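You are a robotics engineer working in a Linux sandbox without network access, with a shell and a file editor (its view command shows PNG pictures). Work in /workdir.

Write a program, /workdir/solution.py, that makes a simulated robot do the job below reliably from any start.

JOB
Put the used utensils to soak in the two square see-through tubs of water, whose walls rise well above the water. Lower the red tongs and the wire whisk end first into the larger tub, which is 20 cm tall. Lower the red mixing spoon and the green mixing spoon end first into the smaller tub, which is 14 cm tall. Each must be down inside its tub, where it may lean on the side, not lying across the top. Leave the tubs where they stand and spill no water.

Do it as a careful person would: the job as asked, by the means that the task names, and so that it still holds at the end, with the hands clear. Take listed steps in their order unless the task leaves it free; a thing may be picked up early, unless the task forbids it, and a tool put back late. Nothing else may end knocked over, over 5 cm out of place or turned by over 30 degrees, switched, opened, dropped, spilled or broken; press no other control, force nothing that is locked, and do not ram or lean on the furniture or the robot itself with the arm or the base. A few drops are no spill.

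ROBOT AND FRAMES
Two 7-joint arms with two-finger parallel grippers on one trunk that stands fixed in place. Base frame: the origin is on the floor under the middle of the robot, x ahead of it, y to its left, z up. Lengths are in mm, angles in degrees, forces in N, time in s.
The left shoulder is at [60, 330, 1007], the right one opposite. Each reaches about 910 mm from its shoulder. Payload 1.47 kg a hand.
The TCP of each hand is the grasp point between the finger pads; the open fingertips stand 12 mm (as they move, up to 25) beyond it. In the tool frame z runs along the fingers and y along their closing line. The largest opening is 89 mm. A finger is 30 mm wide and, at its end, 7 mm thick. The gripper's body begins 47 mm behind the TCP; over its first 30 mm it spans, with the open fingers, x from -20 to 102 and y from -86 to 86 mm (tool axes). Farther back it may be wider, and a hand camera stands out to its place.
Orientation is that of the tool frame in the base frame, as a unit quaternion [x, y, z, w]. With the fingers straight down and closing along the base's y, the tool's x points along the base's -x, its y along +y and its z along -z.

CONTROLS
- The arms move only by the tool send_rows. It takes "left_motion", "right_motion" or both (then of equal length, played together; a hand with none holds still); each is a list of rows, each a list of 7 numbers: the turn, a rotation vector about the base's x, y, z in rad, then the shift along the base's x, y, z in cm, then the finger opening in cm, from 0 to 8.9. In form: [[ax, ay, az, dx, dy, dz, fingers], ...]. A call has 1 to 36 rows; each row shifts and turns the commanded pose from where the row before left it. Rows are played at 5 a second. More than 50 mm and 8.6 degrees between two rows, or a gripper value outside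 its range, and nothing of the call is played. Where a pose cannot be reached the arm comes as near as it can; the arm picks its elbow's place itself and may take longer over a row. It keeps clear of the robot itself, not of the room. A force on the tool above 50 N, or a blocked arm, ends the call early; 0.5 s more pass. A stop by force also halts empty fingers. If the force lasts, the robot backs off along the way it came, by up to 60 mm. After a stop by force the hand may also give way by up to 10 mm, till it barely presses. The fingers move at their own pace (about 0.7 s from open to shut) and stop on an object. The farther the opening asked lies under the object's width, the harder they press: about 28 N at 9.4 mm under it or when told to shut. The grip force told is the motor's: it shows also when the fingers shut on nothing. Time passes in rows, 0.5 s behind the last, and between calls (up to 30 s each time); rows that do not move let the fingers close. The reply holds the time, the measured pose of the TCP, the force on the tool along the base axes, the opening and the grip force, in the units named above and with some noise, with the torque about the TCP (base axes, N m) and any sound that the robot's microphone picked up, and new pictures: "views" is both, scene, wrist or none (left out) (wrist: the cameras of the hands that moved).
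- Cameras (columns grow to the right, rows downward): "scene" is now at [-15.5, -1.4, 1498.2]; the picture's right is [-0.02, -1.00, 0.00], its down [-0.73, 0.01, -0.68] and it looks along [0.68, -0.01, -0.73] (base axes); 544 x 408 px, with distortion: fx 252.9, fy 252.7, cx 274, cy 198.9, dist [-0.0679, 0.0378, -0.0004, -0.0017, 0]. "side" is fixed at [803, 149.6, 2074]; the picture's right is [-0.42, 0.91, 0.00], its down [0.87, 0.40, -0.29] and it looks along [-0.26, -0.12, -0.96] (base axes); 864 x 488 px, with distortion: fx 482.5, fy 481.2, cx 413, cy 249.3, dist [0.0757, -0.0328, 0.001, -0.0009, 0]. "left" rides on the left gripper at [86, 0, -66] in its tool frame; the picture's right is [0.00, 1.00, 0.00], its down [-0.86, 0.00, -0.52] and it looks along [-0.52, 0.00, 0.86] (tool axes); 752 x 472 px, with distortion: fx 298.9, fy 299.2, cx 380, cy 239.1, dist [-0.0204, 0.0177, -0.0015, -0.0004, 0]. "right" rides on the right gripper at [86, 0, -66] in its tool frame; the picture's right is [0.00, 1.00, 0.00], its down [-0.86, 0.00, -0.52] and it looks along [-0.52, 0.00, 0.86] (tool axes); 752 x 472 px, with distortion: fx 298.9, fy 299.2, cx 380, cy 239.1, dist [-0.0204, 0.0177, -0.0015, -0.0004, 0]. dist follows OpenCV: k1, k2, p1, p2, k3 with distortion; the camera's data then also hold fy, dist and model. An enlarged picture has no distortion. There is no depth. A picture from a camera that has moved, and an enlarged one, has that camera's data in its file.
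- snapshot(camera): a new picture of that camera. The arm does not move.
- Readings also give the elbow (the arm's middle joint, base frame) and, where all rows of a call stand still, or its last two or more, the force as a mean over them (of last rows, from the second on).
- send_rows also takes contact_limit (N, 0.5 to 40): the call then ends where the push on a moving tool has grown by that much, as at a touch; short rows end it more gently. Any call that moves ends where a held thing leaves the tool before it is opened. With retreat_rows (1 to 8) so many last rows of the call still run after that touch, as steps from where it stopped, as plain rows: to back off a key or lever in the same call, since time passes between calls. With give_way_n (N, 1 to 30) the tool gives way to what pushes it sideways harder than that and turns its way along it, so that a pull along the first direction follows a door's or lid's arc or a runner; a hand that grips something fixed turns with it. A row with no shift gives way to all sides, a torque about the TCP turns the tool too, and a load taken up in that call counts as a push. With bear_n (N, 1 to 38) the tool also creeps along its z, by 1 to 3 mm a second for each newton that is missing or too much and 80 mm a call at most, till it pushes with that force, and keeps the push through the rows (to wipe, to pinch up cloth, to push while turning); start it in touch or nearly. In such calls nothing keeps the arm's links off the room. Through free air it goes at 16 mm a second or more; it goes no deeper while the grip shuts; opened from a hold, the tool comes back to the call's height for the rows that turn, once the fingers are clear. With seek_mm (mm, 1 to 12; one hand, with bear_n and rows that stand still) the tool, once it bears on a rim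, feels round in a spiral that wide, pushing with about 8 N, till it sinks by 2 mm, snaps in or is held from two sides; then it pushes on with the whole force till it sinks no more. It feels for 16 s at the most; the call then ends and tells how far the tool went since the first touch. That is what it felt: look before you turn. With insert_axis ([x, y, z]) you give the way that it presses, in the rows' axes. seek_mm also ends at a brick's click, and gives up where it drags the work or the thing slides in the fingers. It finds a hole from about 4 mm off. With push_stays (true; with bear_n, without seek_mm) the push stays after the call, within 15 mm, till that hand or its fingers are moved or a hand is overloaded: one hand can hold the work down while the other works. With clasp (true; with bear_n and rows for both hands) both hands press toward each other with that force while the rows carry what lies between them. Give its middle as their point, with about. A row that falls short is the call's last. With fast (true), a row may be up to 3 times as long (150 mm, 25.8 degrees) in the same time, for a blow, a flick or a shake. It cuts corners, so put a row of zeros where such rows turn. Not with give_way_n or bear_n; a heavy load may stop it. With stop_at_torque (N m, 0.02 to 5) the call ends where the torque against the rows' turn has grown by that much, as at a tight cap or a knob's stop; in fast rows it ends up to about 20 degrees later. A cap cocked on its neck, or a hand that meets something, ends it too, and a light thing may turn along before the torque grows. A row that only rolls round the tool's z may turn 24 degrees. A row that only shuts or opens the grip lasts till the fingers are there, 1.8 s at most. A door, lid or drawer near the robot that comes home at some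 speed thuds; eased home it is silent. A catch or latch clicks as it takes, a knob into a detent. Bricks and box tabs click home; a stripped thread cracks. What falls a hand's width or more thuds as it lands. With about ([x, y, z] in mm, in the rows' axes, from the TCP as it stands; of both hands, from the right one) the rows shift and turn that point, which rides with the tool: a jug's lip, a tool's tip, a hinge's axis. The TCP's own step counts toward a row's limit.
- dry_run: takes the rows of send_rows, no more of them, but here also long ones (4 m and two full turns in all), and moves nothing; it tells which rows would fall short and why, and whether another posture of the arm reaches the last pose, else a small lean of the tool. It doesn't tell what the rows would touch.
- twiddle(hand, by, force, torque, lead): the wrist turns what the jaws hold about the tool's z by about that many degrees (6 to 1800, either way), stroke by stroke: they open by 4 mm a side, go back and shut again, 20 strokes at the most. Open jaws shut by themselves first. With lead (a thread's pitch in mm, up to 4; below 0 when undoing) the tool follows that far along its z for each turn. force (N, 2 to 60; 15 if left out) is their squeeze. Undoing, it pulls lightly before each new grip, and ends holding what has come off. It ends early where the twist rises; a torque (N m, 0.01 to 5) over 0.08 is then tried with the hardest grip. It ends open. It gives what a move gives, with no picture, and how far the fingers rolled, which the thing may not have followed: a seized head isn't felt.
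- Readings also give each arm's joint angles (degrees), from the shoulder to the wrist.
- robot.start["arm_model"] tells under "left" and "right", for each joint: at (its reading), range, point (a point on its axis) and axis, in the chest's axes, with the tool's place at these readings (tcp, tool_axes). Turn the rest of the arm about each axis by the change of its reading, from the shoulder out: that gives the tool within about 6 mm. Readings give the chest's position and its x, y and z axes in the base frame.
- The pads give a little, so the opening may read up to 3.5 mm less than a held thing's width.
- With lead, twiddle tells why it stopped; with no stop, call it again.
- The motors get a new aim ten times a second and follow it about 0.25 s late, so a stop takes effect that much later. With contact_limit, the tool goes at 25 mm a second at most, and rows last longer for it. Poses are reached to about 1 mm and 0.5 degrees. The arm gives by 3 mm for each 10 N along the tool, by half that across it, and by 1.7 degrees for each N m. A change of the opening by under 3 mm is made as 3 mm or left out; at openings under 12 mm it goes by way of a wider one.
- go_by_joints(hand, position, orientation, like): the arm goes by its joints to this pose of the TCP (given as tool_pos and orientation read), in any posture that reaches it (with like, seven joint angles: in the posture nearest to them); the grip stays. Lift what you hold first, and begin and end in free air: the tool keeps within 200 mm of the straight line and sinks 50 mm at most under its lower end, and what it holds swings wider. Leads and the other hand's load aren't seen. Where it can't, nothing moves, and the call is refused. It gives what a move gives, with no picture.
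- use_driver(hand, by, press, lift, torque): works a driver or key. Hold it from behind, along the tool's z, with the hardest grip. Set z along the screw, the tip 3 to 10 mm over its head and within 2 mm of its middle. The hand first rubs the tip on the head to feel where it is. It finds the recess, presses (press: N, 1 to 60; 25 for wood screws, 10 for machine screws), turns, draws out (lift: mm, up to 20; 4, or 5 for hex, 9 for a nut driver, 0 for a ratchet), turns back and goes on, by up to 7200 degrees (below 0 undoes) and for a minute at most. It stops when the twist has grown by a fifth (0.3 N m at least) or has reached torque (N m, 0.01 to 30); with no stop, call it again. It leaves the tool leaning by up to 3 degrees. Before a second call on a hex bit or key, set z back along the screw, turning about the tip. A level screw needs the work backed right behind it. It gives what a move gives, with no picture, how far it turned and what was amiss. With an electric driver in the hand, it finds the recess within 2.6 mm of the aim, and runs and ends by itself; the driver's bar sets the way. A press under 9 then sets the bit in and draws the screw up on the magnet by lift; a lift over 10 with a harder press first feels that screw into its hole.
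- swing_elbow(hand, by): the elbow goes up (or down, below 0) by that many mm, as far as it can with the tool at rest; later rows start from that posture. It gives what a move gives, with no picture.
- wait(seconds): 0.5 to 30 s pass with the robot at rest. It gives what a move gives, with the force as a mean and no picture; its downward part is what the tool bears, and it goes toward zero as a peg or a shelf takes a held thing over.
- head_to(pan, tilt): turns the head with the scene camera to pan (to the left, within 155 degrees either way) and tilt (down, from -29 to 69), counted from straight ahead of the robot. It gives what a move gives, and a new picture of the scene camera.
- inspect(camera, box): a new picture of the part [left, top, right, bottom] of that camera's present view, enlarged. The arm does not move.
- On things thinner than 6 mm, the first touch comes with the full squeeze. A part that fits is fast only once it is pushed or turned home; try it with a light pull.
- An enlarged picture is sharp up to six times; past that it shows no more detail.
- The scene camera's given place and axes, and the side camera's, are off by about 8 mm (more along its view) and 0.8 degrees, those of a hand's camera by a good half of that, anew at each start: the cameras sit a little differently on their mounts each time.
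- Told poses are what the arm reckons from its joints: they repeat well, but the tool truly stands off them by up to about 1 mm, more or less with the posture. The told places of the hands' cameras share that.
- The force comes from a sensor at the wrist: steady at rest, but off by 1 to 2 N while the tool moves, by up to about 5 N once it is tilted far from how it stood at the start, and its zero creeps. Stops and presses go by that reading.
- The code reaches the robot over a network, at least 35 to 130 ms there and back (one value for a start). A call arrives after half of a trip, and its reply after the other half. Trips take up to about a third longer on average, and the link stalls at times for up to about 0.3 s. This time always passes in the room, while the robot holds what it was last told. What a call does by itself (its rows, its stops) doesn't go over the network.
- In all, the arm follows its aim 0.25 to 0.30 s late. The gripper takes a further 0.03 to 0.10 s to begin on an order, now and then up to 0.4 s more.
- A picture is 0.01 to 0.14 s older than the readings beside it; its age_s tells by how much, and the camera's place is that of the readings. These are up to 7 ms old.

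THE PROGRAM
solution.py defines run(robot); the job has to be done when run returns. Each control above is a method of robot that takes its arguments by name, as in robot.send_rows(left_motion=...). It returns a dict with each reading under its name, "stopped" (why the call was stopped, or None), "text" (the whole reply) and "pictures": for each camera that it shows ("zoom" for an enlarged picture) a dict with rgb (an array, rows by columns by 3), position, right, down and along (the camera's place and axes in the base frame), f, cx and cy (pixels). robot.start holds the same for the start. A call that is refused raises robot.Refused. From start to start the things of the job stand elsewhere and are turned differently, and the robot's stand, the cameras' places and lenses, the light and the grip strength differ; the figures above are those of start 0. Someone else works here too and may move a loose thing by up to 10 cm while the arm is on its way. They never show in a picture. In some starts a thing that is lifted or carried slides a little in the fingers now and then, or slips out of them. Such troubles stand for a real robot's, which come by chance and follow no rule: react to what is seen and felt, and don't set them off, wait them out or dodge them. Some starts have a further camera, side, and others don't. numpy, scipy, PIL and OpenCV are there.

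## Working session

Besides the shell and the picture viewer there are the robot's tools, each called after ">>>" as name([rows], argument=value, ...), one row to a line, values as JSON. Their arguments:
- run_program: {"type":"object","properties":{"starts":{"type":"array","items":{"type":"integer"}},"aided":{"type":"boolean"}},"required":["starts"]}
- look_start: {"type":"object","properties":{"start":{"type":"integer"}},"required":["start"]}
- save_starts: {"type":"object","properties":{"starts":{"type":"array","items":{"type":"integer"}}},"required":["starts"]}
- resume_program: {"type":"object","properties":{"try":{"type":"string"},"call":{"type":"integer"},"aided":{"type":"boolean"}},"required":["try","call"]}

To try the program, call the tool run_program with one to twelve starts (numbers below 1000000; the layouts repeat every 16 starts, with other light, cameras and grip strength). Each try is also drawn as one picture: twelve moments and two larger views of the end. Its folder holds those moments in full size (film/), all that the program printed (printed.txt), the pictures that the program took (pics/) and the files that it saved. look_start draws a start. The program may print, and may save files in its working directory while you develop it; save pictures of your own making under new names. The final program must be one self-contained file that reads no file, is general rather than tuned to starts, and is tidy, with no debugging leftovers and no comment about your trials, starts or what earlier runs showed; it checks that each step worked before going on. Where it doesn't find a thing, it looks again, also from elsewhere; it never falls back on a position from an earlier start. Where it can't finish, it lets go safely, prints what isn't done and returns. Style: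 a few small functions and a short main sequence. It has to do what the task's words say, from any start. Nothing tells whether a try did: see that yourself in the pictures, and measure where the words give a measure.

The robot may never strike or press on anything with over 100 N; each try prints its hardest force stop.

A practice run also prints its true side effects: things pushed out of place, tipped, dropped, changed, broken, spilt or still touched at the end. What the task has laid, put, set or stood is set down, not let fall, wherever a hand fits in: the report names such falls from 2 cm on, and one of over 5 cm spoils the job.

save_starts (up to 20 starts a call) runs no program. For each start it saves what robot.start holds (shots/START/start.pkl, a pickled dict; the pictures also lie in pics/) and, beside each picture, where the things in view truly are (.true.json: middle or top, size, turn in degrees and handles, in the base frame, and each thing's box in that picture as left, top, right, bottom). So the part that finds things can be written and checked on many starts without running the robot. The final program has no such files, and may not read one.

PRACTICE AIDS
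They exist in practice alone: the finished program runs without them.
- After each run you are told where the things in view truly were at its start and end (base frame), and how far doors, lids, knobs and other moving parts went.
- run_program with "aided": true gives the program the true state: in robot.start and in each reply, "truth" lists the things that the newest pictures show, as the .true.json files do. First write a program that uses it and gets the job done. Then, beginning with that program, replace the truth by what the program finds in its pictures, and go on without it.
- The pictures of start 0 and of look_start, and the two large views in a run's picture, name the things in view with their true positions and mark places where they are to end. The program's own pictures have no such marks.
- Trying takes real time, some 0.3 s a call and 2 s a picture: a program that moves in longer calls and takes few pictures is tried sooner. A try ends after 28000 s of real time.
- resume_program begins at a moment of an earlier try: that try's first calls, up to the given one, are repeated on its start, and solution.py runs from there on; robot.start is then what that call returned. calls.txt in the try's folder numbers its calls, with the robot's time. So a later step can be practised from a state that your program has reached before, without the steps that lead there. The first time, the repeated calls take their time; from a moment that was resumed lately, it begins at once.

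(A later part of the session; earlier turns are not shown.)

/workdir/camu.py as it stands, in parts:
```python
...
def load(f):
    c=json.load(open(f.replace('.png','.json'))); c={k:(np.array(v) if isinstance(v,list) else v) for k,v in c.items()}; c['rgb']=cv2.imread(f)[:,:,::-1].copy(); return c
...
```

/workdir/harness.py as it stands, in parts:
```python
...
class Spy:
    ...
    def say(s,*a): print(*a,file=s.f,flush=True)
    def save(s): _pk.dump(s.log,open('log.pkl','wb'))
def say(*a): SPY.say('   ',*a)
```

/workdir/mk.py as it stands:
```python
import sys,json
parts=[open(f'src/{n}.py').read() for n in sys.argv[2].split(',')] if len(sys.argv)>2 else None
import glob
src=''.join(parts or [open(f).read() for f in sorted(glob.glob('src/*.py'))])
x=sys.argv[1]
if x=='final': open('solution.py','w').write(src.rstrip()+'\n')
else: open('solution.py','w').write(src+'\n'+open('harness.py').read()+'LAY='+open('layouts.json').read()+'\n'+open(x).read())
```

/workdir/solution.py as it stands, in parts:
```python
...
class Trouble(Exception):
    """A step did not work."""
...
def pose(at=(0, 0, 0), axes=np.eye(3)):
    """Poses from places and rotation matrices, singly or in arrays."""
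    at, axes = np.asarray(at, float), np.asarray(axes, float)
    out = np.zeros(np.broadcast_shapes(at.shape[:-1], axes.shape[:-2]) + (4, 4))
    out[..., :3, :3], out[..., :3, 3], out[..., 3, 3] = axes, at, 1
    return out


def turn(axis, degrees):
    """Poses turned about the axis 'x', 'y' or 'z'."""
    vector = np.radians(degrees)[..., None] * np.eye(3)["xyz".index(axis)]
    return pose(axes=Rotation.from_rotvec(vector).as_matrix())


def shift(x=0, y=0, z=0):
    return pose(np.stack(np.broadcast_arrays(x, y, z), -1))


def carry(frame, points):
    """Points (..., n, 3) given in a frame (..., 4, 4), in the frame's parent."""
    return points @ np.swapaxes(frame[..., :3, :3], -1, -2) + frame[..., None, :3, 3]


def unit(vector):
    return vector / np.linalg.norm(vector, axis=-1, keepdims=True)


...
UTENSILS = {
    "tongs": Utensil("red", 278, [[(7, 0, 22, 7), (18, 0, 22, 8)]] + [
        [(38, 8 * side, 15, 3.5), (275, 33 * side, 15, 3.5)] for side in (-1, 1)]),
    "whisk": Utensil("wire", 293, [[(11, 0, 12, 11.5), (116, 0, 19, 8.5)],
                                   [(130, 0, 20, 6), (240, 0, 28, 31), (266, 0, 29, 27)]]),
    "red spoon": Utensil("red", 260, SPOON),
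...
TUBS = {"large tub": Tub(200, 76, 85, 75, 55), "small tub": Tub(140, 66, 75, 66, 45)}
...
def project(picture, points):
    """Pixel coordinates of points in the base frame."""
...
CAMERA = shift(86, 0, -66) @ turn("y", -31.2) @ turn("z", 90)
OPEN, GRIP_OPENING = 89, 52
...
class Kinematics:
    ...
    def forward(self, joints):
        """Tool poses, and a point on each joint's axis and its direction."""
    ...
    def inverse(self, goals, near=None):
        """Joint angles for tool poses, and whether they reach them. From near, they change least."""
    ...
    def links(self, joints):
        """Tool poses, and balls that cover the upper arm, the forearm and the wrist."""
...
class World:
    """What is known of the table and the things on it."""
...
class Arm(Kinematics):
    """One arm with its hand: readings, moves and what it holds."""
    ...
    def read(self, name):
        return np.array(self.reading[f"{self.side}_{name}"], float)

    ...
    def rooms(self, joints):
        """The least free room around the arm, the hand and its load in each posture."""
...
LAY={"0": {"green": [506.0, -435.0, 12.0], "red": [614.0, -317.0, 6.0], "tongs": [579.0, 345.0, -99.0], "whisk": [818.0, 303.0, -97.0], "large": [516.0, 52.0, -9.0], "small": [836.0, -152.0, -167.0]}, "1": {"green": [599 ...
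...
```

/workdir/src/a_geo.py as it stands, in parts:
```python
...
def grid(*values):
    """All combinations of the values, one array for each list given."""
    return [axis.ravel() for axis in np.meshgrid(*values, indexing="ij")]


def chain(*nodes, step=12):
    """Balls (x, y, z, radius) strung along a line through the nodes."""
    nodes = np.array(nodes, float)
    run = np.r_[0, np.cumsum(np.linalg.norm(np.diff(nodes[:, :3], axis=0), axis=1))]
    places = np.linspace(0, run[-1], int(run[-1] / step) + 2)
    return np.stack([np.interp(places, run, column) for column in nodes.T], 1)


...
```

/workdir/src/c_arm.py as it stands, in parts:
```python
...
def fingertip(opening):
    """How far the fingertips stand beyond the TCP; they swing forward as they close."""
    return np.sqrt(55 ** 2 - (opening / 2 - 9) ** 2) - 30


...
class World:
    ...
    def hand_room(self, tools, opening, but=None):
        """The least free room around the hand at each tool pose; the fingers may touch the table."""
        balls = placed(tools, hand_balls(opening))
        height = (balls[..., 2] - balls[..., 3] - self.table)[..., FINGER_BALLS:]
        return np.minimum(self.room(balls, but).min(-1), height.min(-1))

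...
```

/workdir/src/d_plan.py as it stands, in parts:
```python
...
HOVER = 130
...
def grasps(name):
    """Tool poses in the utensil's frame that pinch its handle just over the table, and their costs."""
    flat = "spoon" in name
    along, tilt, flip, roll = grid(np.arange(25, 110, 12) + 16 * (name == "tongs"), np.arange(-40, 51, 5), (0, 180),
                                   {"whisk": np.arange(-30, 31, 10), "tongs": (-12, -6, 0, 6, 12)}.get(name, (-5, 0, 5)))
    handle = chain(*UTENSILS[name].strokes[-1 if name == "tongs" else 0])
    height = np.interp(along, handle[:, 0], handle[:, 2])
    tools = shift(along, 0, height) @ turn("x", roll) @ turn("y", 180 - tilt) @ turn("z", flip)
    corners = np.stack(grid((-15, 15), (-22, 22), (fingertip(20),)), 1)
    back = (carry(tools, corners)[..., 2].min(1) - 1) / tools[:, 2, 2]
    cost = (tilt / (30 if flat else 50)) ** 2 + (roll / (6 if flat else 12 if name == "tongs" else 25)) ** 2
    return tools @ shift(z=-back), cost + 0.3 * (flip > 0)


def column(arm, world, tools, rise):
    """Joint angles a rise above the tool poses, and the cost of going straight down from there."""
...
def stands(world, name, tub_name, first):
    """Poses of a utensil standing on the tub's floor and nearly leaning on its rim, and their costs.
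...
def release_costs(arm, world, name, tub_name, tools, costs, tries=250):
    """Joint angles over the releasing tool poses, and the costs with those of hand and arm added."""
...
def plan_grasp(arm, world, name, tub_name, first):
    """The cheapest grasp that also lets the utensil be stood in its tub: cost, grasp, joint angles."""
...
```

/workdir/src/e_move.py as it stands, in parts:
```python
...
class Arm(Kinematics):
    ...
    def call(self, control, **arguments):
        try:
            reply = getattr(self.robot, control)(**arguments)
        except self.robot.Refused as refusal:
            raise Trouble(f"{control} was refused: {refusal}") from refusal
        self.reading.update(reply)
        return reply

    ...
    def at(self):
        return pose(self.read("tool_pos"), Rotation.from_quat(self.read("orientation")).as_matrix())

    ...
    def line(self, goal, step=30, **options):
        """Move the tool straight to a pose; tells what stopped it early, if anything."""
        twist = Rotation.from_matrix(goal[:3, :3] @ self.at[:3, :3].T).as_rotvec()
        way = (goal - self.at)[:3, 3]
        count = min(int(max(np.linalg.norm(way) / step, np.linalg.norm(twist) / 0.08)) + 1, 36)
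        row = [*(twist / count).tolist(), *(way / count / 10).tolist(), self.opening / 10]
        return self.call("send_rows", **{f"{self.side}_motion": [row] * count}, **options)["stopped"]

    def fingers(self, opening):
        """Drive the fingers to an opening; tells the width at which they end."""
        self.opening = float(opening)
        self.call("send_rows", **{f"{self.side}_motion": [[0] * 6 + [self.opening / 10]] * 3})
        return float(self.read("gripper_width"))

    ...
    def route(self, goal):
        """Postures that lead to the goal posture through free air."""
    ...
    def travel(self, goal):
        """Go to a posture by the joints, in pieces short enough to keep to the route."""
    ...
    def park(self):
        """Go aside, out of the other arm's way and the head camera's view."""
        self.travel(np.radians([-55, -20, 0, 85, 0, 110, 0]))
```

View /workdir/my/a.png

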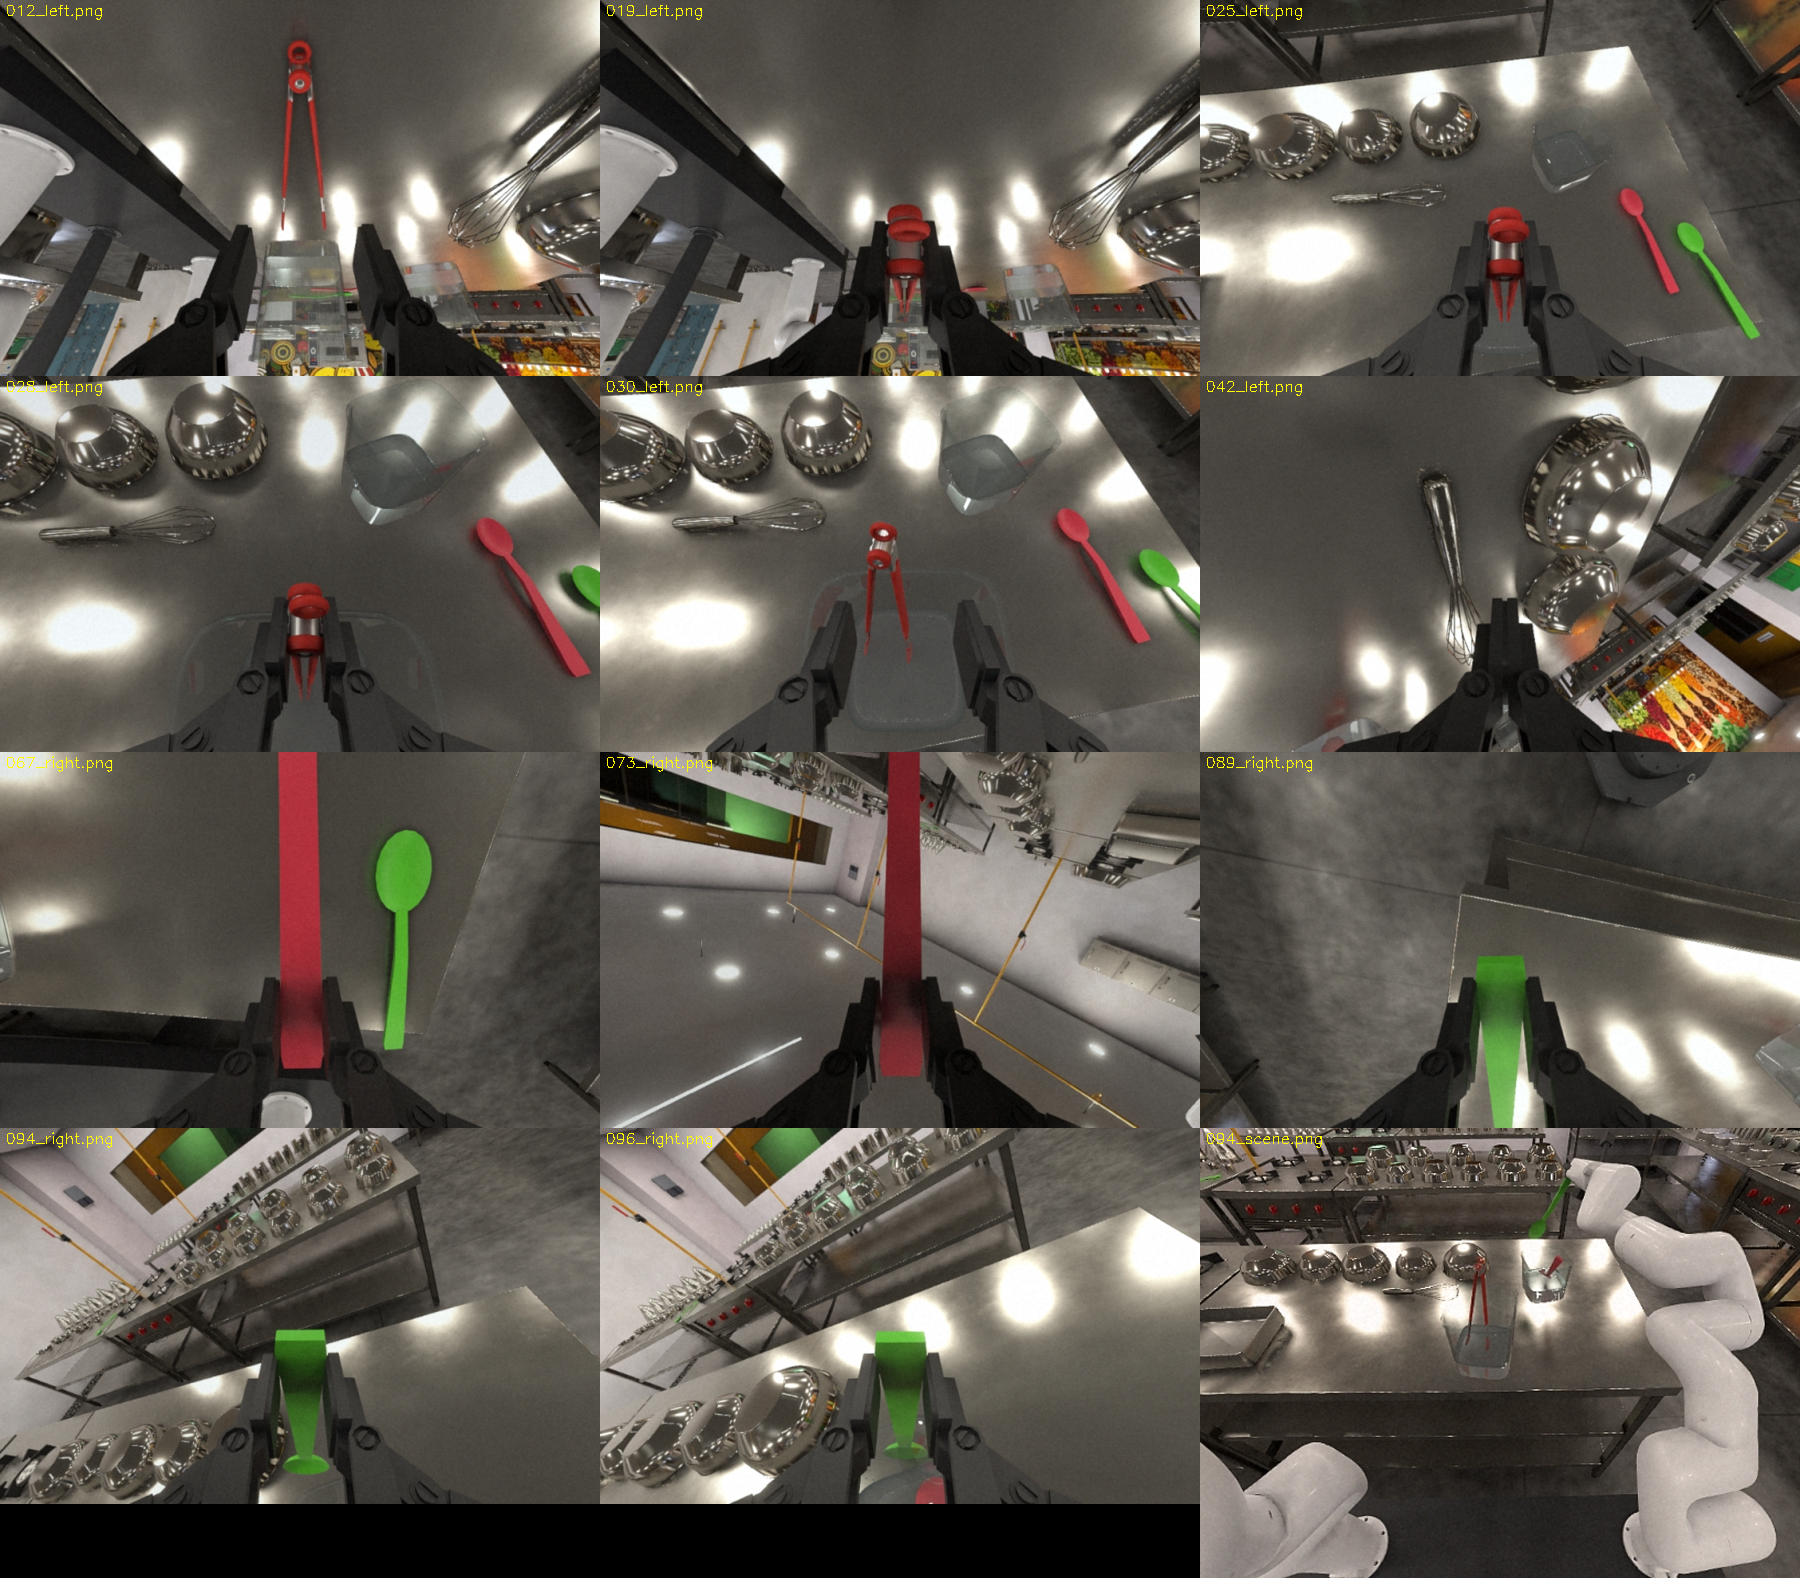

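```bash
cd /workdir && python3 - <<'EOF'
import pickle,time
exec(open('solution.py').read())
np.set_printoptions(suppress=True,precision=0,linewidth=200)
st=pickle.load(open('shots/0/start.pkl','rb'))
class R: start=st
def aim(c,t):
    a=unit(np.array(t,float)-c); r=unit(np.cross(a,[0,0,1])); return pose(c,np.c_[r,np.cross(a,r),a])@np.linalg.inv(CAMERA)
for h,s in(('left',1),('right',-1)):
  for c in([400,s*520,1400],[450,s*560,1380],[380,s*560,1350]):
    k=Arm(R,h,World(860)); T=aim(np.array(c,float),[620,0,980]); q,ok=k.inverse(T[None]); print(h,np.degrees(q),ok,T[:3,3],k.rooms(q),k.links(q)[1][0,[1,-1],:3].ravel())
EOF
```

```text
left [[ -44.   -3.  -15.   98.   79.  125. -101.]] [ True] [ 422.  467. 1308.] [134.] [  77.  365. 1302.  258.  663. 1346.]
left [[ -56.   13.    0.   83.   81.  128. -101.]] [ True] [ 468.  501. 1291.] [125.] [ 127.  428. 1280.  325.  715. 1318.]
left [[ -51.    1.  -13.  103.   78.  129. -109.]] [ True] [ 406.  499. 1264.] [124.] [  88.  383. 1299.  243.  698. 1289.]
right [[ -44.   -3.  -15.   98.   79.  125. -101.]] [ True] [ 422. -467. 1308.] [134.] [  77. -365. 1302.  258. -663. 1346.]
right [[ -56.   13.    0.   83.   81.  128. -101.]] [ True] [ 468. -501. 1291.] [125.] [ 127. -428. 1280.  325. -715. 1318.]
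right [[ -51.    1.  -13.  103.   78.  129. -109.]] [ True] [ 406. -499. 1264.] [124.] [  88. -383. 1299.  243. -698. 1289.]
```

```bash
cd /workdir && sed -i 's/\[-55, -20, 0, 85, 0, 110, 0\]/[-56, 6, 0, 90, 80, 127, -104]/' src/e_move.py && sed -i 's/"whisk": np.arange(-30, 31, 10)/"whisk": (-12, -6, 0, 6, 12)/' src/d_plan.py && cat > aid.py <<'EOF'
def tpose(l,name):
    k=name.split()[0]; x,y,a=l[k]; M=shift(x,y,860)@turn('z',a)
    if name in TUBS: return M
    if name=='tongs': return M@shift(-147,-13,0)
    return M@shift(-UTENSILS[name].length/2)
def which(start):
    best=(1e9,)
    for k,l in LAY.items():
        P=np.array([v[:2] for v in l.values()]); e=0
        for t in start['truth']:
            if t['name'] in('tongs','whisk','mixing spoon'): e+=np.linalg.norm(P-t['centre'][:2],axis=1).min()
        best=min(best,(e,k))
    return LAY[best[1]]
CEN={'tongs':(147,0,15),'whisk':(146,0,28),'red spoon':(130,0,9),'green spoon':(130,0,9)}
def centre_of(name,F): return carry(F,np.array([CEN[name]],float))[0]
def find(rep,name,near):
    c=[t for t in rep.get('truth',[]) if t['name']==('mixing spoon' if 'spoon' in name else 'clear tub' if 'tub' in name else name)]
    if name in TUBS: c=[t for t in c if t['size'][2]==TUBS[name].height]
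    return min(c,key=lambda t:np.linalg.norm(t['centre']-near)) if c else None
EOF
cat > x2.py <<'EOF'
def inhand(a,tag,rep=None):
    rep=rep or a.robot.snapshot(camera=a.side)
    F=a.at@np.linalg.inv(a.hold0); t=find(rep,a.held,centre_of(a.held,F))
    if t is None: say('INHAND',a.held,tag,'not seen'); return
    c=carry(np.linalg.inv(a.at),np.array([t['centre']],float))[0]-[0,0,18]; c0=centre_of(a.held,np.linalg.inv(a.hold0))-[0,0,18]
    ang=np.degrees(np.arctan2(c[0],c[2])-np.arctan2(c0[0],c0[2])); d=np.hypot(c[0],c[2])-np.hypot(c0[0],c0[2])
    say('INHAND',a.held,tag,'t %.0f pivot %.1f slide %.1f y %.1f w %.1f'%(a.reading['time'],-ang*np.sign(c0[0]),d,c[1],a.read('gripper_width')),'g',np.array([0,0,-10])@a.at[:3,:3])
    if abs(d)<40 and abs(c[1])<20: a.hold=np.linalg.inv(shift(z=18)@turn('y',ang)@shift(z=-18)@np.linalg.inv(a.hold0)@shift(d))
def box(pic,p,r):
    u,v=project(pic,p); h=r*pic['f']/np.linalg.norm(p-pic['position']); H,W=pic['rgb'].shape[:2]; w=h*W/H
    return [int(max(0,u-w)),int(max(0,v-h)),int(min(W,u+w)),int(min(H,v+h))]
def run(robot):
    np.set_printoptions(suppress=True,precision=1,linewidth=200)
    robot=Spy(robot); l=which(robot.start); w=World(860); w.poses={n:tpose(l,n) for n in [*UTENSILS,*TUBS]}
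    arms={h:Arm(robot,h,w) for h in('left','right')}; keep=[]
    def shots(tag,other,p,cams=None):
        for cam in('scene',other):
            if cams is None: rep=robot.snapshot(camera=cam); b=box(rep['pictures'][cam],p,210); keep.append((tag,cam,rep))
            else: b=cams[cam]
            keep.append((tag+' zoom',cam,robot.inspect(camera=cam,box=b))); B[cam]=b
    def moved(rep,tag):
        for n in w.poses:
            if n in done or n==a.held: continue
            c=w.poses[n][:3,3] if n in TUBS else centre_of(n,w.poses[n])-(carry(w.poses[n][None,:,:][0]@shift(),np.array([[0,0,0.]]))[0]*0)
            t=find(rep,n,c)
            if t is None: continue
            F=tpose({n.split()[0]:[*t['centre'][:2],t['yaw']]},n); d=np.linalg.norm((F-w.poses[n])[:2,3])
            if d>4 and d<160 and (('spoon' not in n) or sum(x['name']=='mixing spoon' for x in rep['truth'])==2):
                say('MOVED',n,tag,(F-w.poses[n])[:3,3],t['yaw'],l[n.split()[0]][2]); w.poses[n]=F; return n
    done=[]; B={}
    robot.head_to(pan=0,tilt=40)
    for a in arms.values(): a.park()
    for i,name in enumerate(UTENSILS):
        a=arms['left' if i<2 else 'right']; tub=list(TUBS)[i//2]; other='right' if i<2 else 'left'
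        try:
            shots(name+' ref',other,w.poses[tub][:3,3]+[0,0,TUBS[tub].height+60])
            for k in range(2):
                c,G,q=plan_grasp(a,w,name,tub,i%2==0); say('PLAN',name,'%.1f'%c, G is not None and G[:3,3],G is not None and G[:3,2])
                if G is None: raise Trouble('no plan')
                a.fingers(GRIP_OPENING); a.travel(q); T=w.poses[name]@G
                a.line(shift(z=HOVER)@T,views='both'); keep.append((name+' over',a.side,dict(a.reading)))
                if moved(a.reading,'over '+name)!=name: break
            a.line(shift(z=14)@T,views='wrist'); moved(a.reading,'low '+name)
            a.line(shift(z=-8)@T,step=2,contact_limit=3)
            a.line(shift(z=3.5)@a.at)
            wd=a.fingers(0); a.held=name; a.hold=a.hold0=np.linalg.inv(w.poses[name])@a.at
            if wd<5: raise Trouble('missed')
            inhand(a,'gripped')
            a.line(shift(z=HOVER)@T,views='wrist'); inhand(a,'lifted',a.reading); keep.append((name+' lifted',a.side,dict(a.reading)))
            a.call('wait',seconds=4); inhand(a,'waited')
            for k in range(2):
                F,sc=stands(w,name,tub,i%2==0)
                J,tot=release_costs(a,w,name,tub,F@a.hold,sc,600); tot+=0.3*(k+.5)*np.abs(J-a.joints).sum(1); b=tot.argmin(); say('release',tot[b])
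                if not np.isfinite(tot[b]): raise Trouble('no release')
                R=F[b]@a.hold; h=a.hold
                for node in a.route(J[b]):
                    tool=a.forward(node[None])[0][0]
                    if np.abs(node-a.joints).max()>1.3: a.travel(node)
                    elif a.call("go_by_joints", hand=a.side, position=tool[:3, 3].tolist(),orientation=Rotation.from_matrix(tool[:3, :3]).as_quat().tolist(),like=np.degrees(node).tolist())['stopped']: raise Trouble('stopped')
                    inhand(a,'carried')
                a.line(shift(z=TUBS[tub].height+30)@R,views='both'); inhand(a,'hover',a.reading); keep.append((name+' hover',a.side,dict(a.reading,hold0=a.hold0,hold=a.hold)))
                m=moved(a.reading,'hover '+name)
                shots(name+' hover',other,None,dict(B))
                if np.abs(h-a.hold)[:3,:3].max()<0.04 and m!=tub: break
            s=a.line(shift(z=30)@R,contact_limit=2.5); say('first stop',s and (a.at-R)[2,3])
            if not s: a.line(shift(z=-20)@R,step=2,contact_limit=2)
            inhand(a,'down'); say('down',(a.at-R)[:3,3])
            a.fingers(GRIP_OPENING); a.held=None; w.poses[name]=F[b]; done.append(name)
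            a.line(a.at@shift(z=-60)); a.line(shift(z=100)@a.at)
        except Trouble as e:
            say('TROUBLE',name,e); a.held=None; a.fingers(GRIP_OPENING); a.line(shift(z=60)@a.at)
        try: a.park()
        except Trouble as e: say('TROUBLE park',e); break
    shots('end','right',w.poses['large tub'][:3,3]+[0,0,200]); shots('end','left',w.poses['small tub'][:3,3]+[0,0,200])
    robot.save(); _pk.dump((robot.start,keep),open('keep.pkl','wb'))
EOF
sed -i "s/open('harness.py').read()+/open('harness.py').read()+open('aid.py').read()+/" mk.py; python3 mk.py x2.py; python3 -m pyflakes solution.py 2>/dev/null | head
```

```text
(no output)
```

>>> run_program(starts=[0,34,35,38,41,44,46,47], aided=true)

```text
start 0: the program ran to its end; ended at 157 s after 119 calls; force stops 0; side effects: none; picture: runs/007_start0/film.png
truly, at the start (base frame, mm): tongs middle [579.0, 345.0, 875.0], turned -99.0 degrees; whisk middle [818.0, 303.0, 888.0], turned -97.0 degrees; mixing spoon middle [614.0, -317.0, 869.0], turned 6.0 degrees; mixing spoon middle [506.0, -435.0, 868.0], turned 12.0 degrees; clear tub middle [516.0, 52.0, 960.0], turned -9.0 degrees
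truly, at the end (base frame, mm): tongs middle [563.0, 7.0, 1001.0], turned -173.0 degrees; whisk middle [818.0, 303.0, 888.0], turned -97.0 degrees; mixing spoon middle [808.0, -143.0, 960.0], turned 41.0 degrees; mixing spoon middle [508.0, -443.0, 868.0], turned 17.0 degrees

start 34: the program ran to its end; ended at 203 s after 155 calls; force stops 0; side effects: none; picture: runs/007_start34/film.png
truly, at the start (base frame, mm): tongs middle [589.0, 319.0, 875.0], turned -174.0 degrees; whisk middle [654.0, 540.0, 888.0], turned -172.0 degrees; mixing spoon middle [564.0, -190.0, 869.0], turned 174.0 degrees; mixing spoon middle [538.0, -318.0, 869.0], turned -12.0 degrees; clear tub middle [429.0, 148.0, 960.0], turned 179.0 degrees
truly, at the end (base frame, mm): tongs middle [427.0, 104.0, 997.0], turned 73.0 degrees; whisk middle [674.0, 525.0, 888.0], turned -173.0 degrees; mixing spoon middle [563.0, -195.0, 869.0], turned 166.0 degrees; mixing spoon middle [612.0, 31.0, 960.0], turned 57.0 degrees

start 35: the program ran to its end; ended at 214 s after 164 calls; force stops 0; side effects: none; picture: runs/007_start35/film.png
truly, at the start (base frame, mm): tongs middle [811.0, 196.0, 875.0], turned 1.0 degrees; whisk middle [666.0, 436.0, 888.0], turned -74.0 degrees; mixing spoon middle [610.0, -290.0, 869.0], turned 0.0 degrees; mixing spoon middle [635.0, -425.0, 869.0], turned -150.0 degrees
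truly, at the end (base frame, mm): tongs middle [541.0, 13.0, 998.0], turned 76.0 degrees; whisk middle [515.0, 111.0, 993.0], turned -33.0 degrees; mixing spoon middle [842.0, -203.0, 951.0], turned 12.0 degrees; mixing spoon middle [983.0, -300.0, 869.0], turned -109.0 degrees

start 38: the program ran to its end; ended at 142 s after 113 calls; force stops 0; side effects: none; picture: runs/007_start38/film.png
truly, at the start (base frame, mm): tongs middle [493.0, 119.0, 875.0], turned 80.0 degrees; whisk middle [806.0, 364.0, 888.0], turned 88.0 degrees; mixing spoon middle [560.0, -290.0, 869.0], turned 0.0 degrees; mixing spoon middle [578.0, -434.0, 869.0], turned 168.0 degrees; clear tub middle [650.0, 56.0, 960.0], turned -79.0 degrees
truly, at the end (base frame, mm): tongs middle [665.0, 5.0, 999.0], turned 81.0 degrees; whisk middle [806.0, 364.0, 888.0], turned 88.0 degrees; mixing spoon middle [556.0, -352.0, 869.0], turned 8.0 degrees; mixing spoon middle [829.0, -246.0, 954.0], turned 169.0 degrees

start 41: the program ran to its end; ended at 190 s after 129 calls; force stops 1, the hardest at 50 N; side effects: whisk was dropped, not set down; whisk was let fall 60 cm into its place; picture: runs/007_start41/film.png
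truly, at the start (base frame, mm): tongs middle [595.0, 224.0, 875.0], turned 0.0 degrees; whisk middle [712.0, 333.0, 888.0], turned -10.0 degrees; mixing spoon middle [736.0, -248.0, 869.0], turned 91.0 degrees; mixing spoon middle [592.0, -453.0, 869.0], turned 18.0 degrees; clear tub middle [596.0, 83.0, 960.0], turned 163.0 degrees
truly, at the end (base frame, mm): tongs middle [642.0, 69.0, 998.0], turned 143.0 degrees; whisk middle [527.0, 489.0, 878.0], turned -36.0 degrees; mixing spoon middle [749.0, -246.0, 869.0], turned 102.0 degrees; mixing spoon middle [578.0, -172.0, 951.0], turned 130.0 degrees

start 44: the program ran to its end; ended at 214 s after 161 calls; force stops 0; side effects: whisk was dropped, not set down; whisk was let fall 53 cm into its place; picture: runs/007_start44/film.png
truly, at the start (base frame, mm): tongs middle [645.0, 274.0, 875.0], turned 0.0 degrees; whisk middle [645.0, 400.0, 888.0], turned -156.0 degrees; mixing spoon middle [589.0, -253.0, 869.0], turned -171.0 degrees; mixing spoon middle [690.0, -386.0, 869.0], turned 24.0 degrees
truly, at the end (base frame, mm): tongs middle [718.0, 69.0, 994.0], turned 35.0 degrees; whisk middle [823.0, 596.0, 884.0], turned -55.0 degrees; mixing spoon middle [869.0, -130.0, 951.0], turned 161.0 degrees; mixing spoon middle [834.0, -137.0, 955.0], turned 64.0 degrees

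start 46: the program ran to its end; ended at 221 s after 155 calls; force stops 0; side effects: none; picture: runs/007_start46/film.png
truly, at the start (base frame, mm): tongs middle [535.0, 355.0, 875.0], turned 5.0 degrees; whisk middle [555.0, 607.0, 888.0], turned -68.0 degrees; mixing spoon middle [560.0, -190.0, 869.0], turned 0.0 degrees; mixing spoon middle [674.0, -262.0, 869.0], turned 177.0 degrees; clear tub middle [607.0, 177.0, 960.0], turned 150.0 degrees; clear tub middle [601.0, -33.0, 930.0], turned 90.0 degrees
truly, at the end (base frame, mm): tongs middle [635.0, 120.0, 1000.0], turned 170.0 degrees; whisk middle [576.0, 196.0, 1009.0], turned -21.0 degrees; mixing spoon middle [556.0, -193.0, 869.0], turned 2.0 degrees; mixing spoon middle [633.0, -17.0, 957.0], turned -111.0 degrees

start 47: the program ran to its end; ended at 218 s after 155 calls; force stops 0; side effects: none; picture: runs/007_start47/film.png
truly, at the start (base frame, mm): tongs middle [624.0, 263.0, 875.0], turned 12.0 degrees; whisk middle [549.0, 592.0, 888.0], turned 150.0 degrees; mixing spoon middle [624.0, -244.0, 869.0], turned 0.0 degrees; mixing spoon middle [639.0, -388.0, 869.0], turned 28.0 degrees; clear tub middle [630.0, 100.0, 960.0], turned -90.0 degrees
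truly, at the end (base frame, mm): tongs middle [677.0, 53.0, 997.0], turned 177.0 degrees; whisk middle [588.0, 61.0, 1007.0], turned 71.0 degrees; mixing spoon middle [790.0, -72.0, 952.0], turned -55.0 degrees; mixing spoon middle [830.0, -93.0, 956.0], turned 138.0 degrees
```

```bash
cd /workdir; for s in 0 34 35 38 41 44 46 47; do echo "== $s"; grep -E "INHAND|MOVED|TROUBLE|PLAN|first stop [0-9-]|down \[|REFUSED" runs/007_start$s/dbg.txt | python3 -c "
import sys,re
o=''
for l in sys.stdin:
    l=l.strip()
    m=re.match(r'INHAND (.*) (\w+) t (\d+) pivot (\S+) slide (\S+) y (\S+) w (\S+)',l)
    if m: o+=' %s%.0f/%.0f'%(m[2][0],float(m[4]),float(m[5]))+(' w'+m[7] if m[2] in('gripped','down') or float(m[7])<5 else '')
    elif l.startswith('PLAN'): o+='\n'+re.sub(r' +',' ',l[5:])
    else: o+=' <'+l[:90]+'>'
print(o)
"; done
```

```text
== 0

tongs 0.6 [34. 0. 30.] [ 0.4 0. -0.9] g-0/-0 w16.0 l3/0 w4/1 c5/-0 c6/-1 c8/1 h8/2 c8/3 h7/2 d10/5 w16.0 <down [ 0.8 -0.1 11.1]>
whisk inf False False <TROUBLE whisk no plan>
red spoon 1.1 [21. 0. 28.2] [ 0.2 0. -1. ] g-0/0 w24.8 l15/2 w15/2 c16/2 c21/1 c24/-1 h24/-1 c24/-1 h24/-1 d24/-1 w24.4 <down [-0.4 -0.2 -0.1]>
green spoon 2.5 [32.8 -2.1 30. ] [ 0.2 0.1 -1. ] <TROUBLE green spoon missed>
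== 34

tongs 1.1 [41. -1.4 28.2] [ 0. 0.1 -1. ] g-0/1 w15.9 l-0/1 w-0/1 c5/1 c9/-0 c10/1 h10/1 c10/2 c10/2 c12/5 h12/5 d12/6 w16.3 <down [0.2 0.7 9.2]>
whisk 2.7 [41.7 1.8 31.2] [-0.3 -0.1 -1. ] g0/0 w23.7 l58/37 w0.0 w58/36 w0.0 c-28/421 w0.0 c-9/836 w0.0 <REFUSED go_by_joints it found no way there; nothing moved> <TROUBLE whisk go_by_joints was refused: it found no way there; nothing moved>
red spoon 0.4 [26.9 0. 27.2] [-0.1 0. -1. ] <MOVED whisk over red spoon [ 20.3 -16.5   0. ] -173.0 -172.0> g0/-0 w24.8 l51/61 w0.0 w51/61 w0.0 c22/495 w0.0 c5/473 w0.0 c-7/383 w0.0 h-7/383 w0.0 d-25/251 w0.0 <down [  0.5   0.7 -20.2]>
green spoon 1.0 [25. 0. 26.] [ 0. 0. -1.] g0/0 w24.4 l18/2 w18/2 c91/18 c94/17 c93/18 h93/18 c93/18 c93/16 c97/16 h97/15 d96/16 w24.4 <down [ 0.2 -0.1 -2.1]>
== 35

tongs 1.8 [39.7 1.5 29.4] [ 0.1 -0.1 -1. ] g-0/-0 w16.0 l-0/0 w-0/0 c1/-0 c6/1 c8/6 h8/7 c7/6 c8/6 c8/7 h8/7 d8/7 w16.0 <down [ 0.3 -0.8  7.3]>
whisk 0.4 [32.3 1.8 31.2] [ 0.3 -0.1 -1. ] g0/0 w23.5 l8/1 w8/0 c37/4 c37/4 c37/4 h37/5 c37/4 c37/3 c38/6 h37/4 d42/1 w20.5 <down [ 0.5  0.3 -2.4]>
red spoon 1.2 [35.2 0. 27.2] [ 0.1 0. -1. ] g-0/0 w23.5 l0/-1 w1/-0 c1/-0 c7/-1 c7/-0 h7/-1 c7/-1 h7/-1 d7/-0 w23.5 <down [ 0.1 -0.5 -0.6]>
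green spoon 2.5 [27.1 -2.1 29. ] [-0.1 0.1 -1. ] g-0/0 w23.2 l0/0 w0/-0 c1/1 c1/-0 <TROUBLE green spoon stopped>
== 38

tongs 0.7 [34. 0. 30.] [ 0.4 0. -0.9] g0/0 w16.0 l0/1 w0/0 c0/0 c3/1 c4/3 h3/2 c3/3 h3/2 d3/2 w16.0 <down [ 0.6 -0.2  2.8]>
whisk inf False False <TROUBLE whisk no plan>
red spoon 1.1 [25. 0. 26.] [ 0. 0. -1.] <MOVED red spoon low red spoon [ -2.7 -80.1   0. ] 8.0 0.0> <TROUBLE red spoon missed>
green spoon 0.2 [61. 0. 26.] [ 0. 0. -1.] g0/-0 w21.2 l1/0 w1/0 c0/0 c1/0 c4/-2 h5/-2 c5/-1 h5/-1 d4/-2 w21.2 <down [ 0.7 -1.2 -2.9]>
== 41

tongs 1.3 [36.6 -1.7 31.2] [ 0.3 0.1 -1. ] g-1/1 w16.0 l-1/1 w-0/1 c1/-0 c0/0 c1/1 h0/0 d1/-1 w16.0 <down [-0.9 -0.2  4.3]>
whisk 1.0 [23.4 3.9 31.2] [ 0.1 -0.2 -1. ] g0/1 w23.1 l34/3 w34/4 c112/21 c98/18 <TROUBLE whisk stopped>
red spoon 0.9 [25. 2. 27.8] [ 0. -0.1 -1. ] <TROUBLE red spoon missed>
green spoon 0.4 [33.1 0. 28.2] [ 0.2 0. -1. ] <MOVED red spoon over green spoon [37.8  4.8  0. ] 102.0 91.0> g0/-0 w23.5 l0/-0 w1/-0 c1/0 c1/0 c1/0 h1/1 d-1/-0 w23.5 <down [ 0.2 -0.1 -2.8]>
== 44

tongs 1.8 [34.9 -1.8 31.8] [ 0.3 0.1 -0.9] g-0/-0 w16.0 l-0/1 w-0/1 c8/1 c8/0 c8/0 h8/0 c7/0 c7/2 c6/5 h7/5 d6/12 w16.3 <down [ 0.3 -0.5 10. ]>
whisk 1.1 [29.3 0. 29. ] [-0.3 0. -1. ] g0/0 w24.3 l35/2 w35/2 <TROUBLE whisk stopped>
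red spoon 0.4 [49. 0. 26.] [ 0. 0. -1.] g-0/0 w22.4 l0/-0 w1/-0 c2/1 c1/-0 c6/-4 h5/-4 c5/-4 h6/-5 d5/-5 w22.0 <down [ 0.5 -0.7 -0.6]>
green spoon 1.0 [33.1 0. 28.2] [ 0.2 0. -1. ] g-0/-0 w23.6 l8/0 w9/2 c17/3 c15/2 c17/-1 h18/-1 c18/-0 c18/-0 c18/0 h18/-1 d18/-0 w23.2 <down [ 0.3 -0.  -2.8]>
== 46

tongs 2.1 [41. 0. 26.] [ 0. 0. -1.] g-0/-0 w16.0 l14/1 w14/1 c14/2 c14/2 c14/2 h14/1 d14/2 w16.0 <down [-0.2  0.6  8.1]>
whisk 0.6 [21.9 -1.8 30.4] [ 0.2 0.1 -1. ] g-0/0 w24.0 l34/3 w34/4 c54/4 c53/4 c48/3 h48/4 c52/2 c51/2 c51/3 h51/2 d50/2 w20.8 <down [ 0.3  0.7 -1.5]>
red spoon 0.8 [26.9 0. 27.2] [-0.1 0. -1. ] g-0/0 w24.8 l47/42 w0.0 w46/42 w0.0 c109/453 w0.0 c42/333 w0.0 c-1/328 w0.0 h-1/328 w0.0 d-21/186 w0.0 <down [  0.5   0.2 -19.8]>
green spoon 0.7 [74.6 0. 27.2] [-0.1 0. -1. ] <MOVED small tub over green spoon [-1. -6.  0.] 92.0 90.0> g-0/0 w20.4 l-0/-1 w-0/-0 c0/-0 c0/-0 c0/-0 h0/0 d-1/0 w20.4 <down [0.  0.5 0. ]>
== 47

tongs 1.1 [35.7 0. 29.6] [ 0.3 0. -0.9] g0/0 w15.6 l-0/-0 w0/-0 c0/-0 c0/-0 c1/-1 h0/-0 d0/-1 w15.6 <down [-0.3 -0.1  4.5]>
whisk 0.5 [19.5 4.3 33. ] [ 0.3 -0.2 -0.9] g0/0 w23.6 l29/4 w31/4 c34/5 c33/4 c33/4 h33/4 d33/4 w21.3 <down [-0.4 -1.1  3.3]>
red spoon 1.4 [21. 0. 28.2] [ 0.2 0. -1. ] g-0/-0 w24.9 l8/2 w8/2 c16/3 c16/3 c16/4 h15/4 c16/4 h16/4 d15/4 w24.9 <down [ 0.3  0.3 -1.8]>
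green spoon 1.3 [47.3 0. 27.2] [ 0.1 0. -1. ] g-0/0 w22.4 l1/-0 w1/1 c-1/1 c0/0 c1/1 h1/1 <first stop 110.54782140290172> d2/2 w22.4 <down [  0.3  -0.2 110.5]>
```

```bash
cd /workdir && cat > x3.py <<'EOF'
def inhand(a,rep=None):
    rep=rep or a.robot.snapshot(camera=a.side)
    F=a.at@np.linalg.inv(a.hold0); t=find(rep,a.held,centre_of(a.held,F))
    if t is None: return 'unseen'
    return 'tilt %d dz %.0f'%(t['tilt'],t['centre'][2]-centre_of(a.held,F)[2])
def run(robot):
    np.set_printoptions(suppress=True,precision=2,linewidth=200)
    robot=Spy(robot); l=which(robot.start); w=World(860); w.poses={n:tpose(l,n) for n in [*UTENSILS,*TUBS]}
    arms={h:Arm(robot,h,w) for h in('left','right')}
    for a in arms.values(): a.park()
    for name,S in (('whisk',(105,85,65,45)),('tongs',(130,100,70)),('red spoon',(110,85,60))):
        a=arms['right' if 'spoon' in name else 'left']
        for s in S:
          for tilt in (0,45):
           try:
            handle=chain(*UTENSILS[name].strokes[-1 if name=='tongs' else 0]); h=np.interp(s,handle[:,0],handle[:,2])
            best=(np.inf,)
            for flip in(0,180):
                G=shift(s,0,h)@turn('y',180-tilt)@turn('z',flip)
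                corners=np.stack(grid((-15,15),(-22,22),(fingertip(20),)),1); G=G@shift(z=-(carry(G,corners)[:,2].min()-1)/G[2,2])
                q,c=column(a,w,(w.poses[name]@G)[None],80); c=c[0]+(flip==0)*2
                if c<best[0] and w.hand_room((w.poses[name]@G)[None],60,name)[0]>3: best=(c,G,q[0],flip)
            if not np.isfinite(best[0]): say('RES',name,s,tilt,'unreachable'); continue
            _,G,q,flip=best; T=w.poses[name]@G
            a.fingers(60); a.travel(q); a.line(shift(z=40)@T); a.call('wait',seconds=3); f0,t0=a.read('force'),a.read('wrist_torque')
            a.line(shift(z=10)@T); a.line(shift(z=-8)@T,step=2,contact_limit=3); a.line(shift(z=3.5)@a.at)
            wd=a.fingers(0); a.held=name; a.hold=a.hold0=np.linalg.inv(w.poses[name])@a.at; P=a.at
            a.line(shift(z=8)@P,step=2); a.line(shift(z=80)@P,step=6); a.call('wait',seconds=3); df,dt=a.read('force')-f0,a.read('wrist_torque')-t0
            r1=inhand(a)
            a.line(shift(z=50)@P,step=31); a.line(shift(z=80)@P,step=31); r2=inhand(a)
            say('RES',name,s,tilt,'flip',flip,'w',wd,'F',df[2].round(2),'tau %.3f'%(dt@w.poses[name][:3,1]),'tcp s %.0f'%a.hold[0,3],'|',r1,'|',r2)
            a.line(shift(z=1)@P,step=6); a.fingers(60); a.held=None; a.line(shift(z=80)@P,views='wrist')
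            t=find(a.reading,name,centre_of(name,w.poses[name])); w.poses[name]=tpose({name.split()[0]:[*t['centre'][:2],t['yaw']]},name)
           except Trouble as e: say('RES trouble',e)
        a.park()
    robot.save()
EOF
python3 mk.py x3.py
```

```text
(no output)
```

>>> run_program(starts=[47,38], aided=true)

```text
start 47: the program ran to its end; ended at 355 s after 204 calls; force stops 0; side effects: none; picture: runs/008_start47/film.png
truly, at the start (base frame, mm): tongs middle [624.0, 263.0, 875.0], turned 12.0 degrees; whisk middle [549.0, 592.0, 888.0], turned 150.0 degrees; mixing spoon middle [624.0, -244.0, 869.0], turned 0.0 degrees; mixing spoon middle [639.0, -388.0, 869.0], turned 28.0 degrees; clear tub middle [630.0, 100.0, 960.0], turned -90.0 degrees
truly, at the end (base frame, mm): tongs middle [624.0, 268.0, 875.0], turned 14.0 degrees; whisk middle [549.0, 593.0, 888.0], turned 150.0 degrees; mixing spoon middle [621.0, -244.0, 869.0], turned 0.0 degrees; mixing spoon middle [639.0, -388.0, 869.0], turned 28.0 degrees

start 38: the program ran to its end; ended at 254 s after 149 calls; force stops 0; side effects: none; picture: runs/008_start38/film.png
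truly, at the start (base frame, mm): tongs middle [493.0, 119.0, 875.0], turned 80.0 degrees; whisk middle [806.0, 364.0, 888.0], turned 88.0 degrees; mixing spoon middle [560.0, -290.0, 869.0], turned 0.0 degrees; mixing spoon middle [578.0, -434.0, 869.0], turned 168.0 degrees; clear tub middle [650.0, 56.0, 960.0], turned -79.0 degrees
truly, at the end (base frame, mm): tongs middle [490.0, 127.0, 875.0], turned 77.0 degrees; whisk middle [806.0, 364.0, 888.0], turned 88.0 degrees; mixing spoon middle [557.0, -291.0, 869.0], turned 0.0 degrees; mixing spoon middle [578.0, -434.0, 869.0], turned 168.0 degrees
```

```bash
cd /workdir; grep -h RES runs/008_start47/dbg.txt; echo; grep -h RES runs/008_start38/dbg.txt
```

```text
    RES whisk 105 0 flip 180 w 19.9 F -1.2 tau 0.117 tcp s 105 | tilt 1 dz -2 | tilt 7 dz -6
    RES whisk 105 45 unreachable
    RES whisk 85 0 flip 180 w 21.3 F -1.3 tau 0.087 tcp s 85 | tilt 25 dz -33 | tilt 23 dz -31
    RES whisk 85 45 unreachable
    RES whisk 65 0 flip 180 w 22.0 F -0.6 tau 0.025 tcp s 65 | tilt 24 dz -40 | tilt 23 dz -38
    RES whisk 65 45 unreachable
    RES whisk 45 0 flip 180 w 23.2 F 0.0 tau 0.027 tcp s 45 | tilt 22 dz -45 | tilt 21 dz -43
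    RES whisk 45 45 unreachable
    RES tongs 130 0 unreachable
    RES tongs 130 45 unreachable
    RES tongs 100 0 unreachable
    RES tongs 100 45 unreachable
    RES tongs 70 0 unreachable
    RES tongs 70 45 flip 180 w 14.4 F -1.6 tau 0.079 tcp s 55 | tilt 0 dz -0 | tilt 1 dz -0
    RES red spoon 110 0 flip 180 w 16.7 F -0.8 tau 0.000 tcp s 110 | tilt 0 dz -1 | tilt 0 dz 0
    RES red spoon 110 45 flip 180 w 17.3 F -0.6 tau 0.040 tcp s 93 | tilt 0 dz -1 | tilt 0 dz -1
    RES red spoon 85 0 flip 180 w 19.2 F -1.0 tau 0.020 tcp s 85 | tilt 0 dz -1 | tilt 0 dz 1
    RES red spoon 85 45 flip 180 w 19.6 F -0.9 tau 0.020 tcp s 66 | tilt 0 dz -2 | tilt 0 dz -2
    RES red spoon 60 0 flip 180 w 21.7 F -1.0 tau 0.080 tcp s 60 | tilt 0 dz -0 | tilt 0 dz 1
    RES red spoon 60 45 unreachable

    RES whisk 105 0 unreachable
    RES whisk 105 45 unreachable
    RES whisk 85 0 unreachable
    RES whisk 85 45 unreachable
    RES whisk 65 0 unreachable
    RES whisk 65 45 unreachable
    RES whisk 45 0 unreachable
    RES whisk 45 45 unreachable
    RES tongs 130 0 unreachable
    RES tongs 130 45 flip 180 w 12.4 F -1.6 tau -0.002 tcp s 115 | tilt 2 dz -0 | tilt 2 dz -0
    RES tongs 100 0 unreachable
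    RES tongs 100 45 flip 180 w 13.7 F -1.3 tau 0.100 tcp s 86 | tilt 0 dz 0 | tilt 0 dz -0
    RES tongs 70 0 flip 180 w 14.4 F -1.5 tau 0.115 tcp s 70 | tilt 4 dz -5 | tilt 4 dz -5
    RES tongs 70 45 flip 180 w 14.4 F -1.5 tau 0.101 tcp s 56 | tilt 0 dz -0 | tilt 0 dz -1
    RES red spoon 110 0 flip 180 w 16.7 F -1.2 tau 0.040 tcp s 111 | tilt 0 dz -1 | tilt 0 dz -0
    RES red spoon 110 45 unreachable
    RES red spoon 85 0 flip 180 w 19.3 F -0.7 tau 0.010 tcp s 86 | tilt 4 dz -5 | tilt 4 dz -5
    RES red spoon 85 45 unreachable
    RES red spoon 60 0 flip 180 w 21.2 F -1.2 tau 0.050 tcp s 61 | tilt 0 dz -1 | tilt 0 dz -1
    RES red spoon 60 45 unreachable
```

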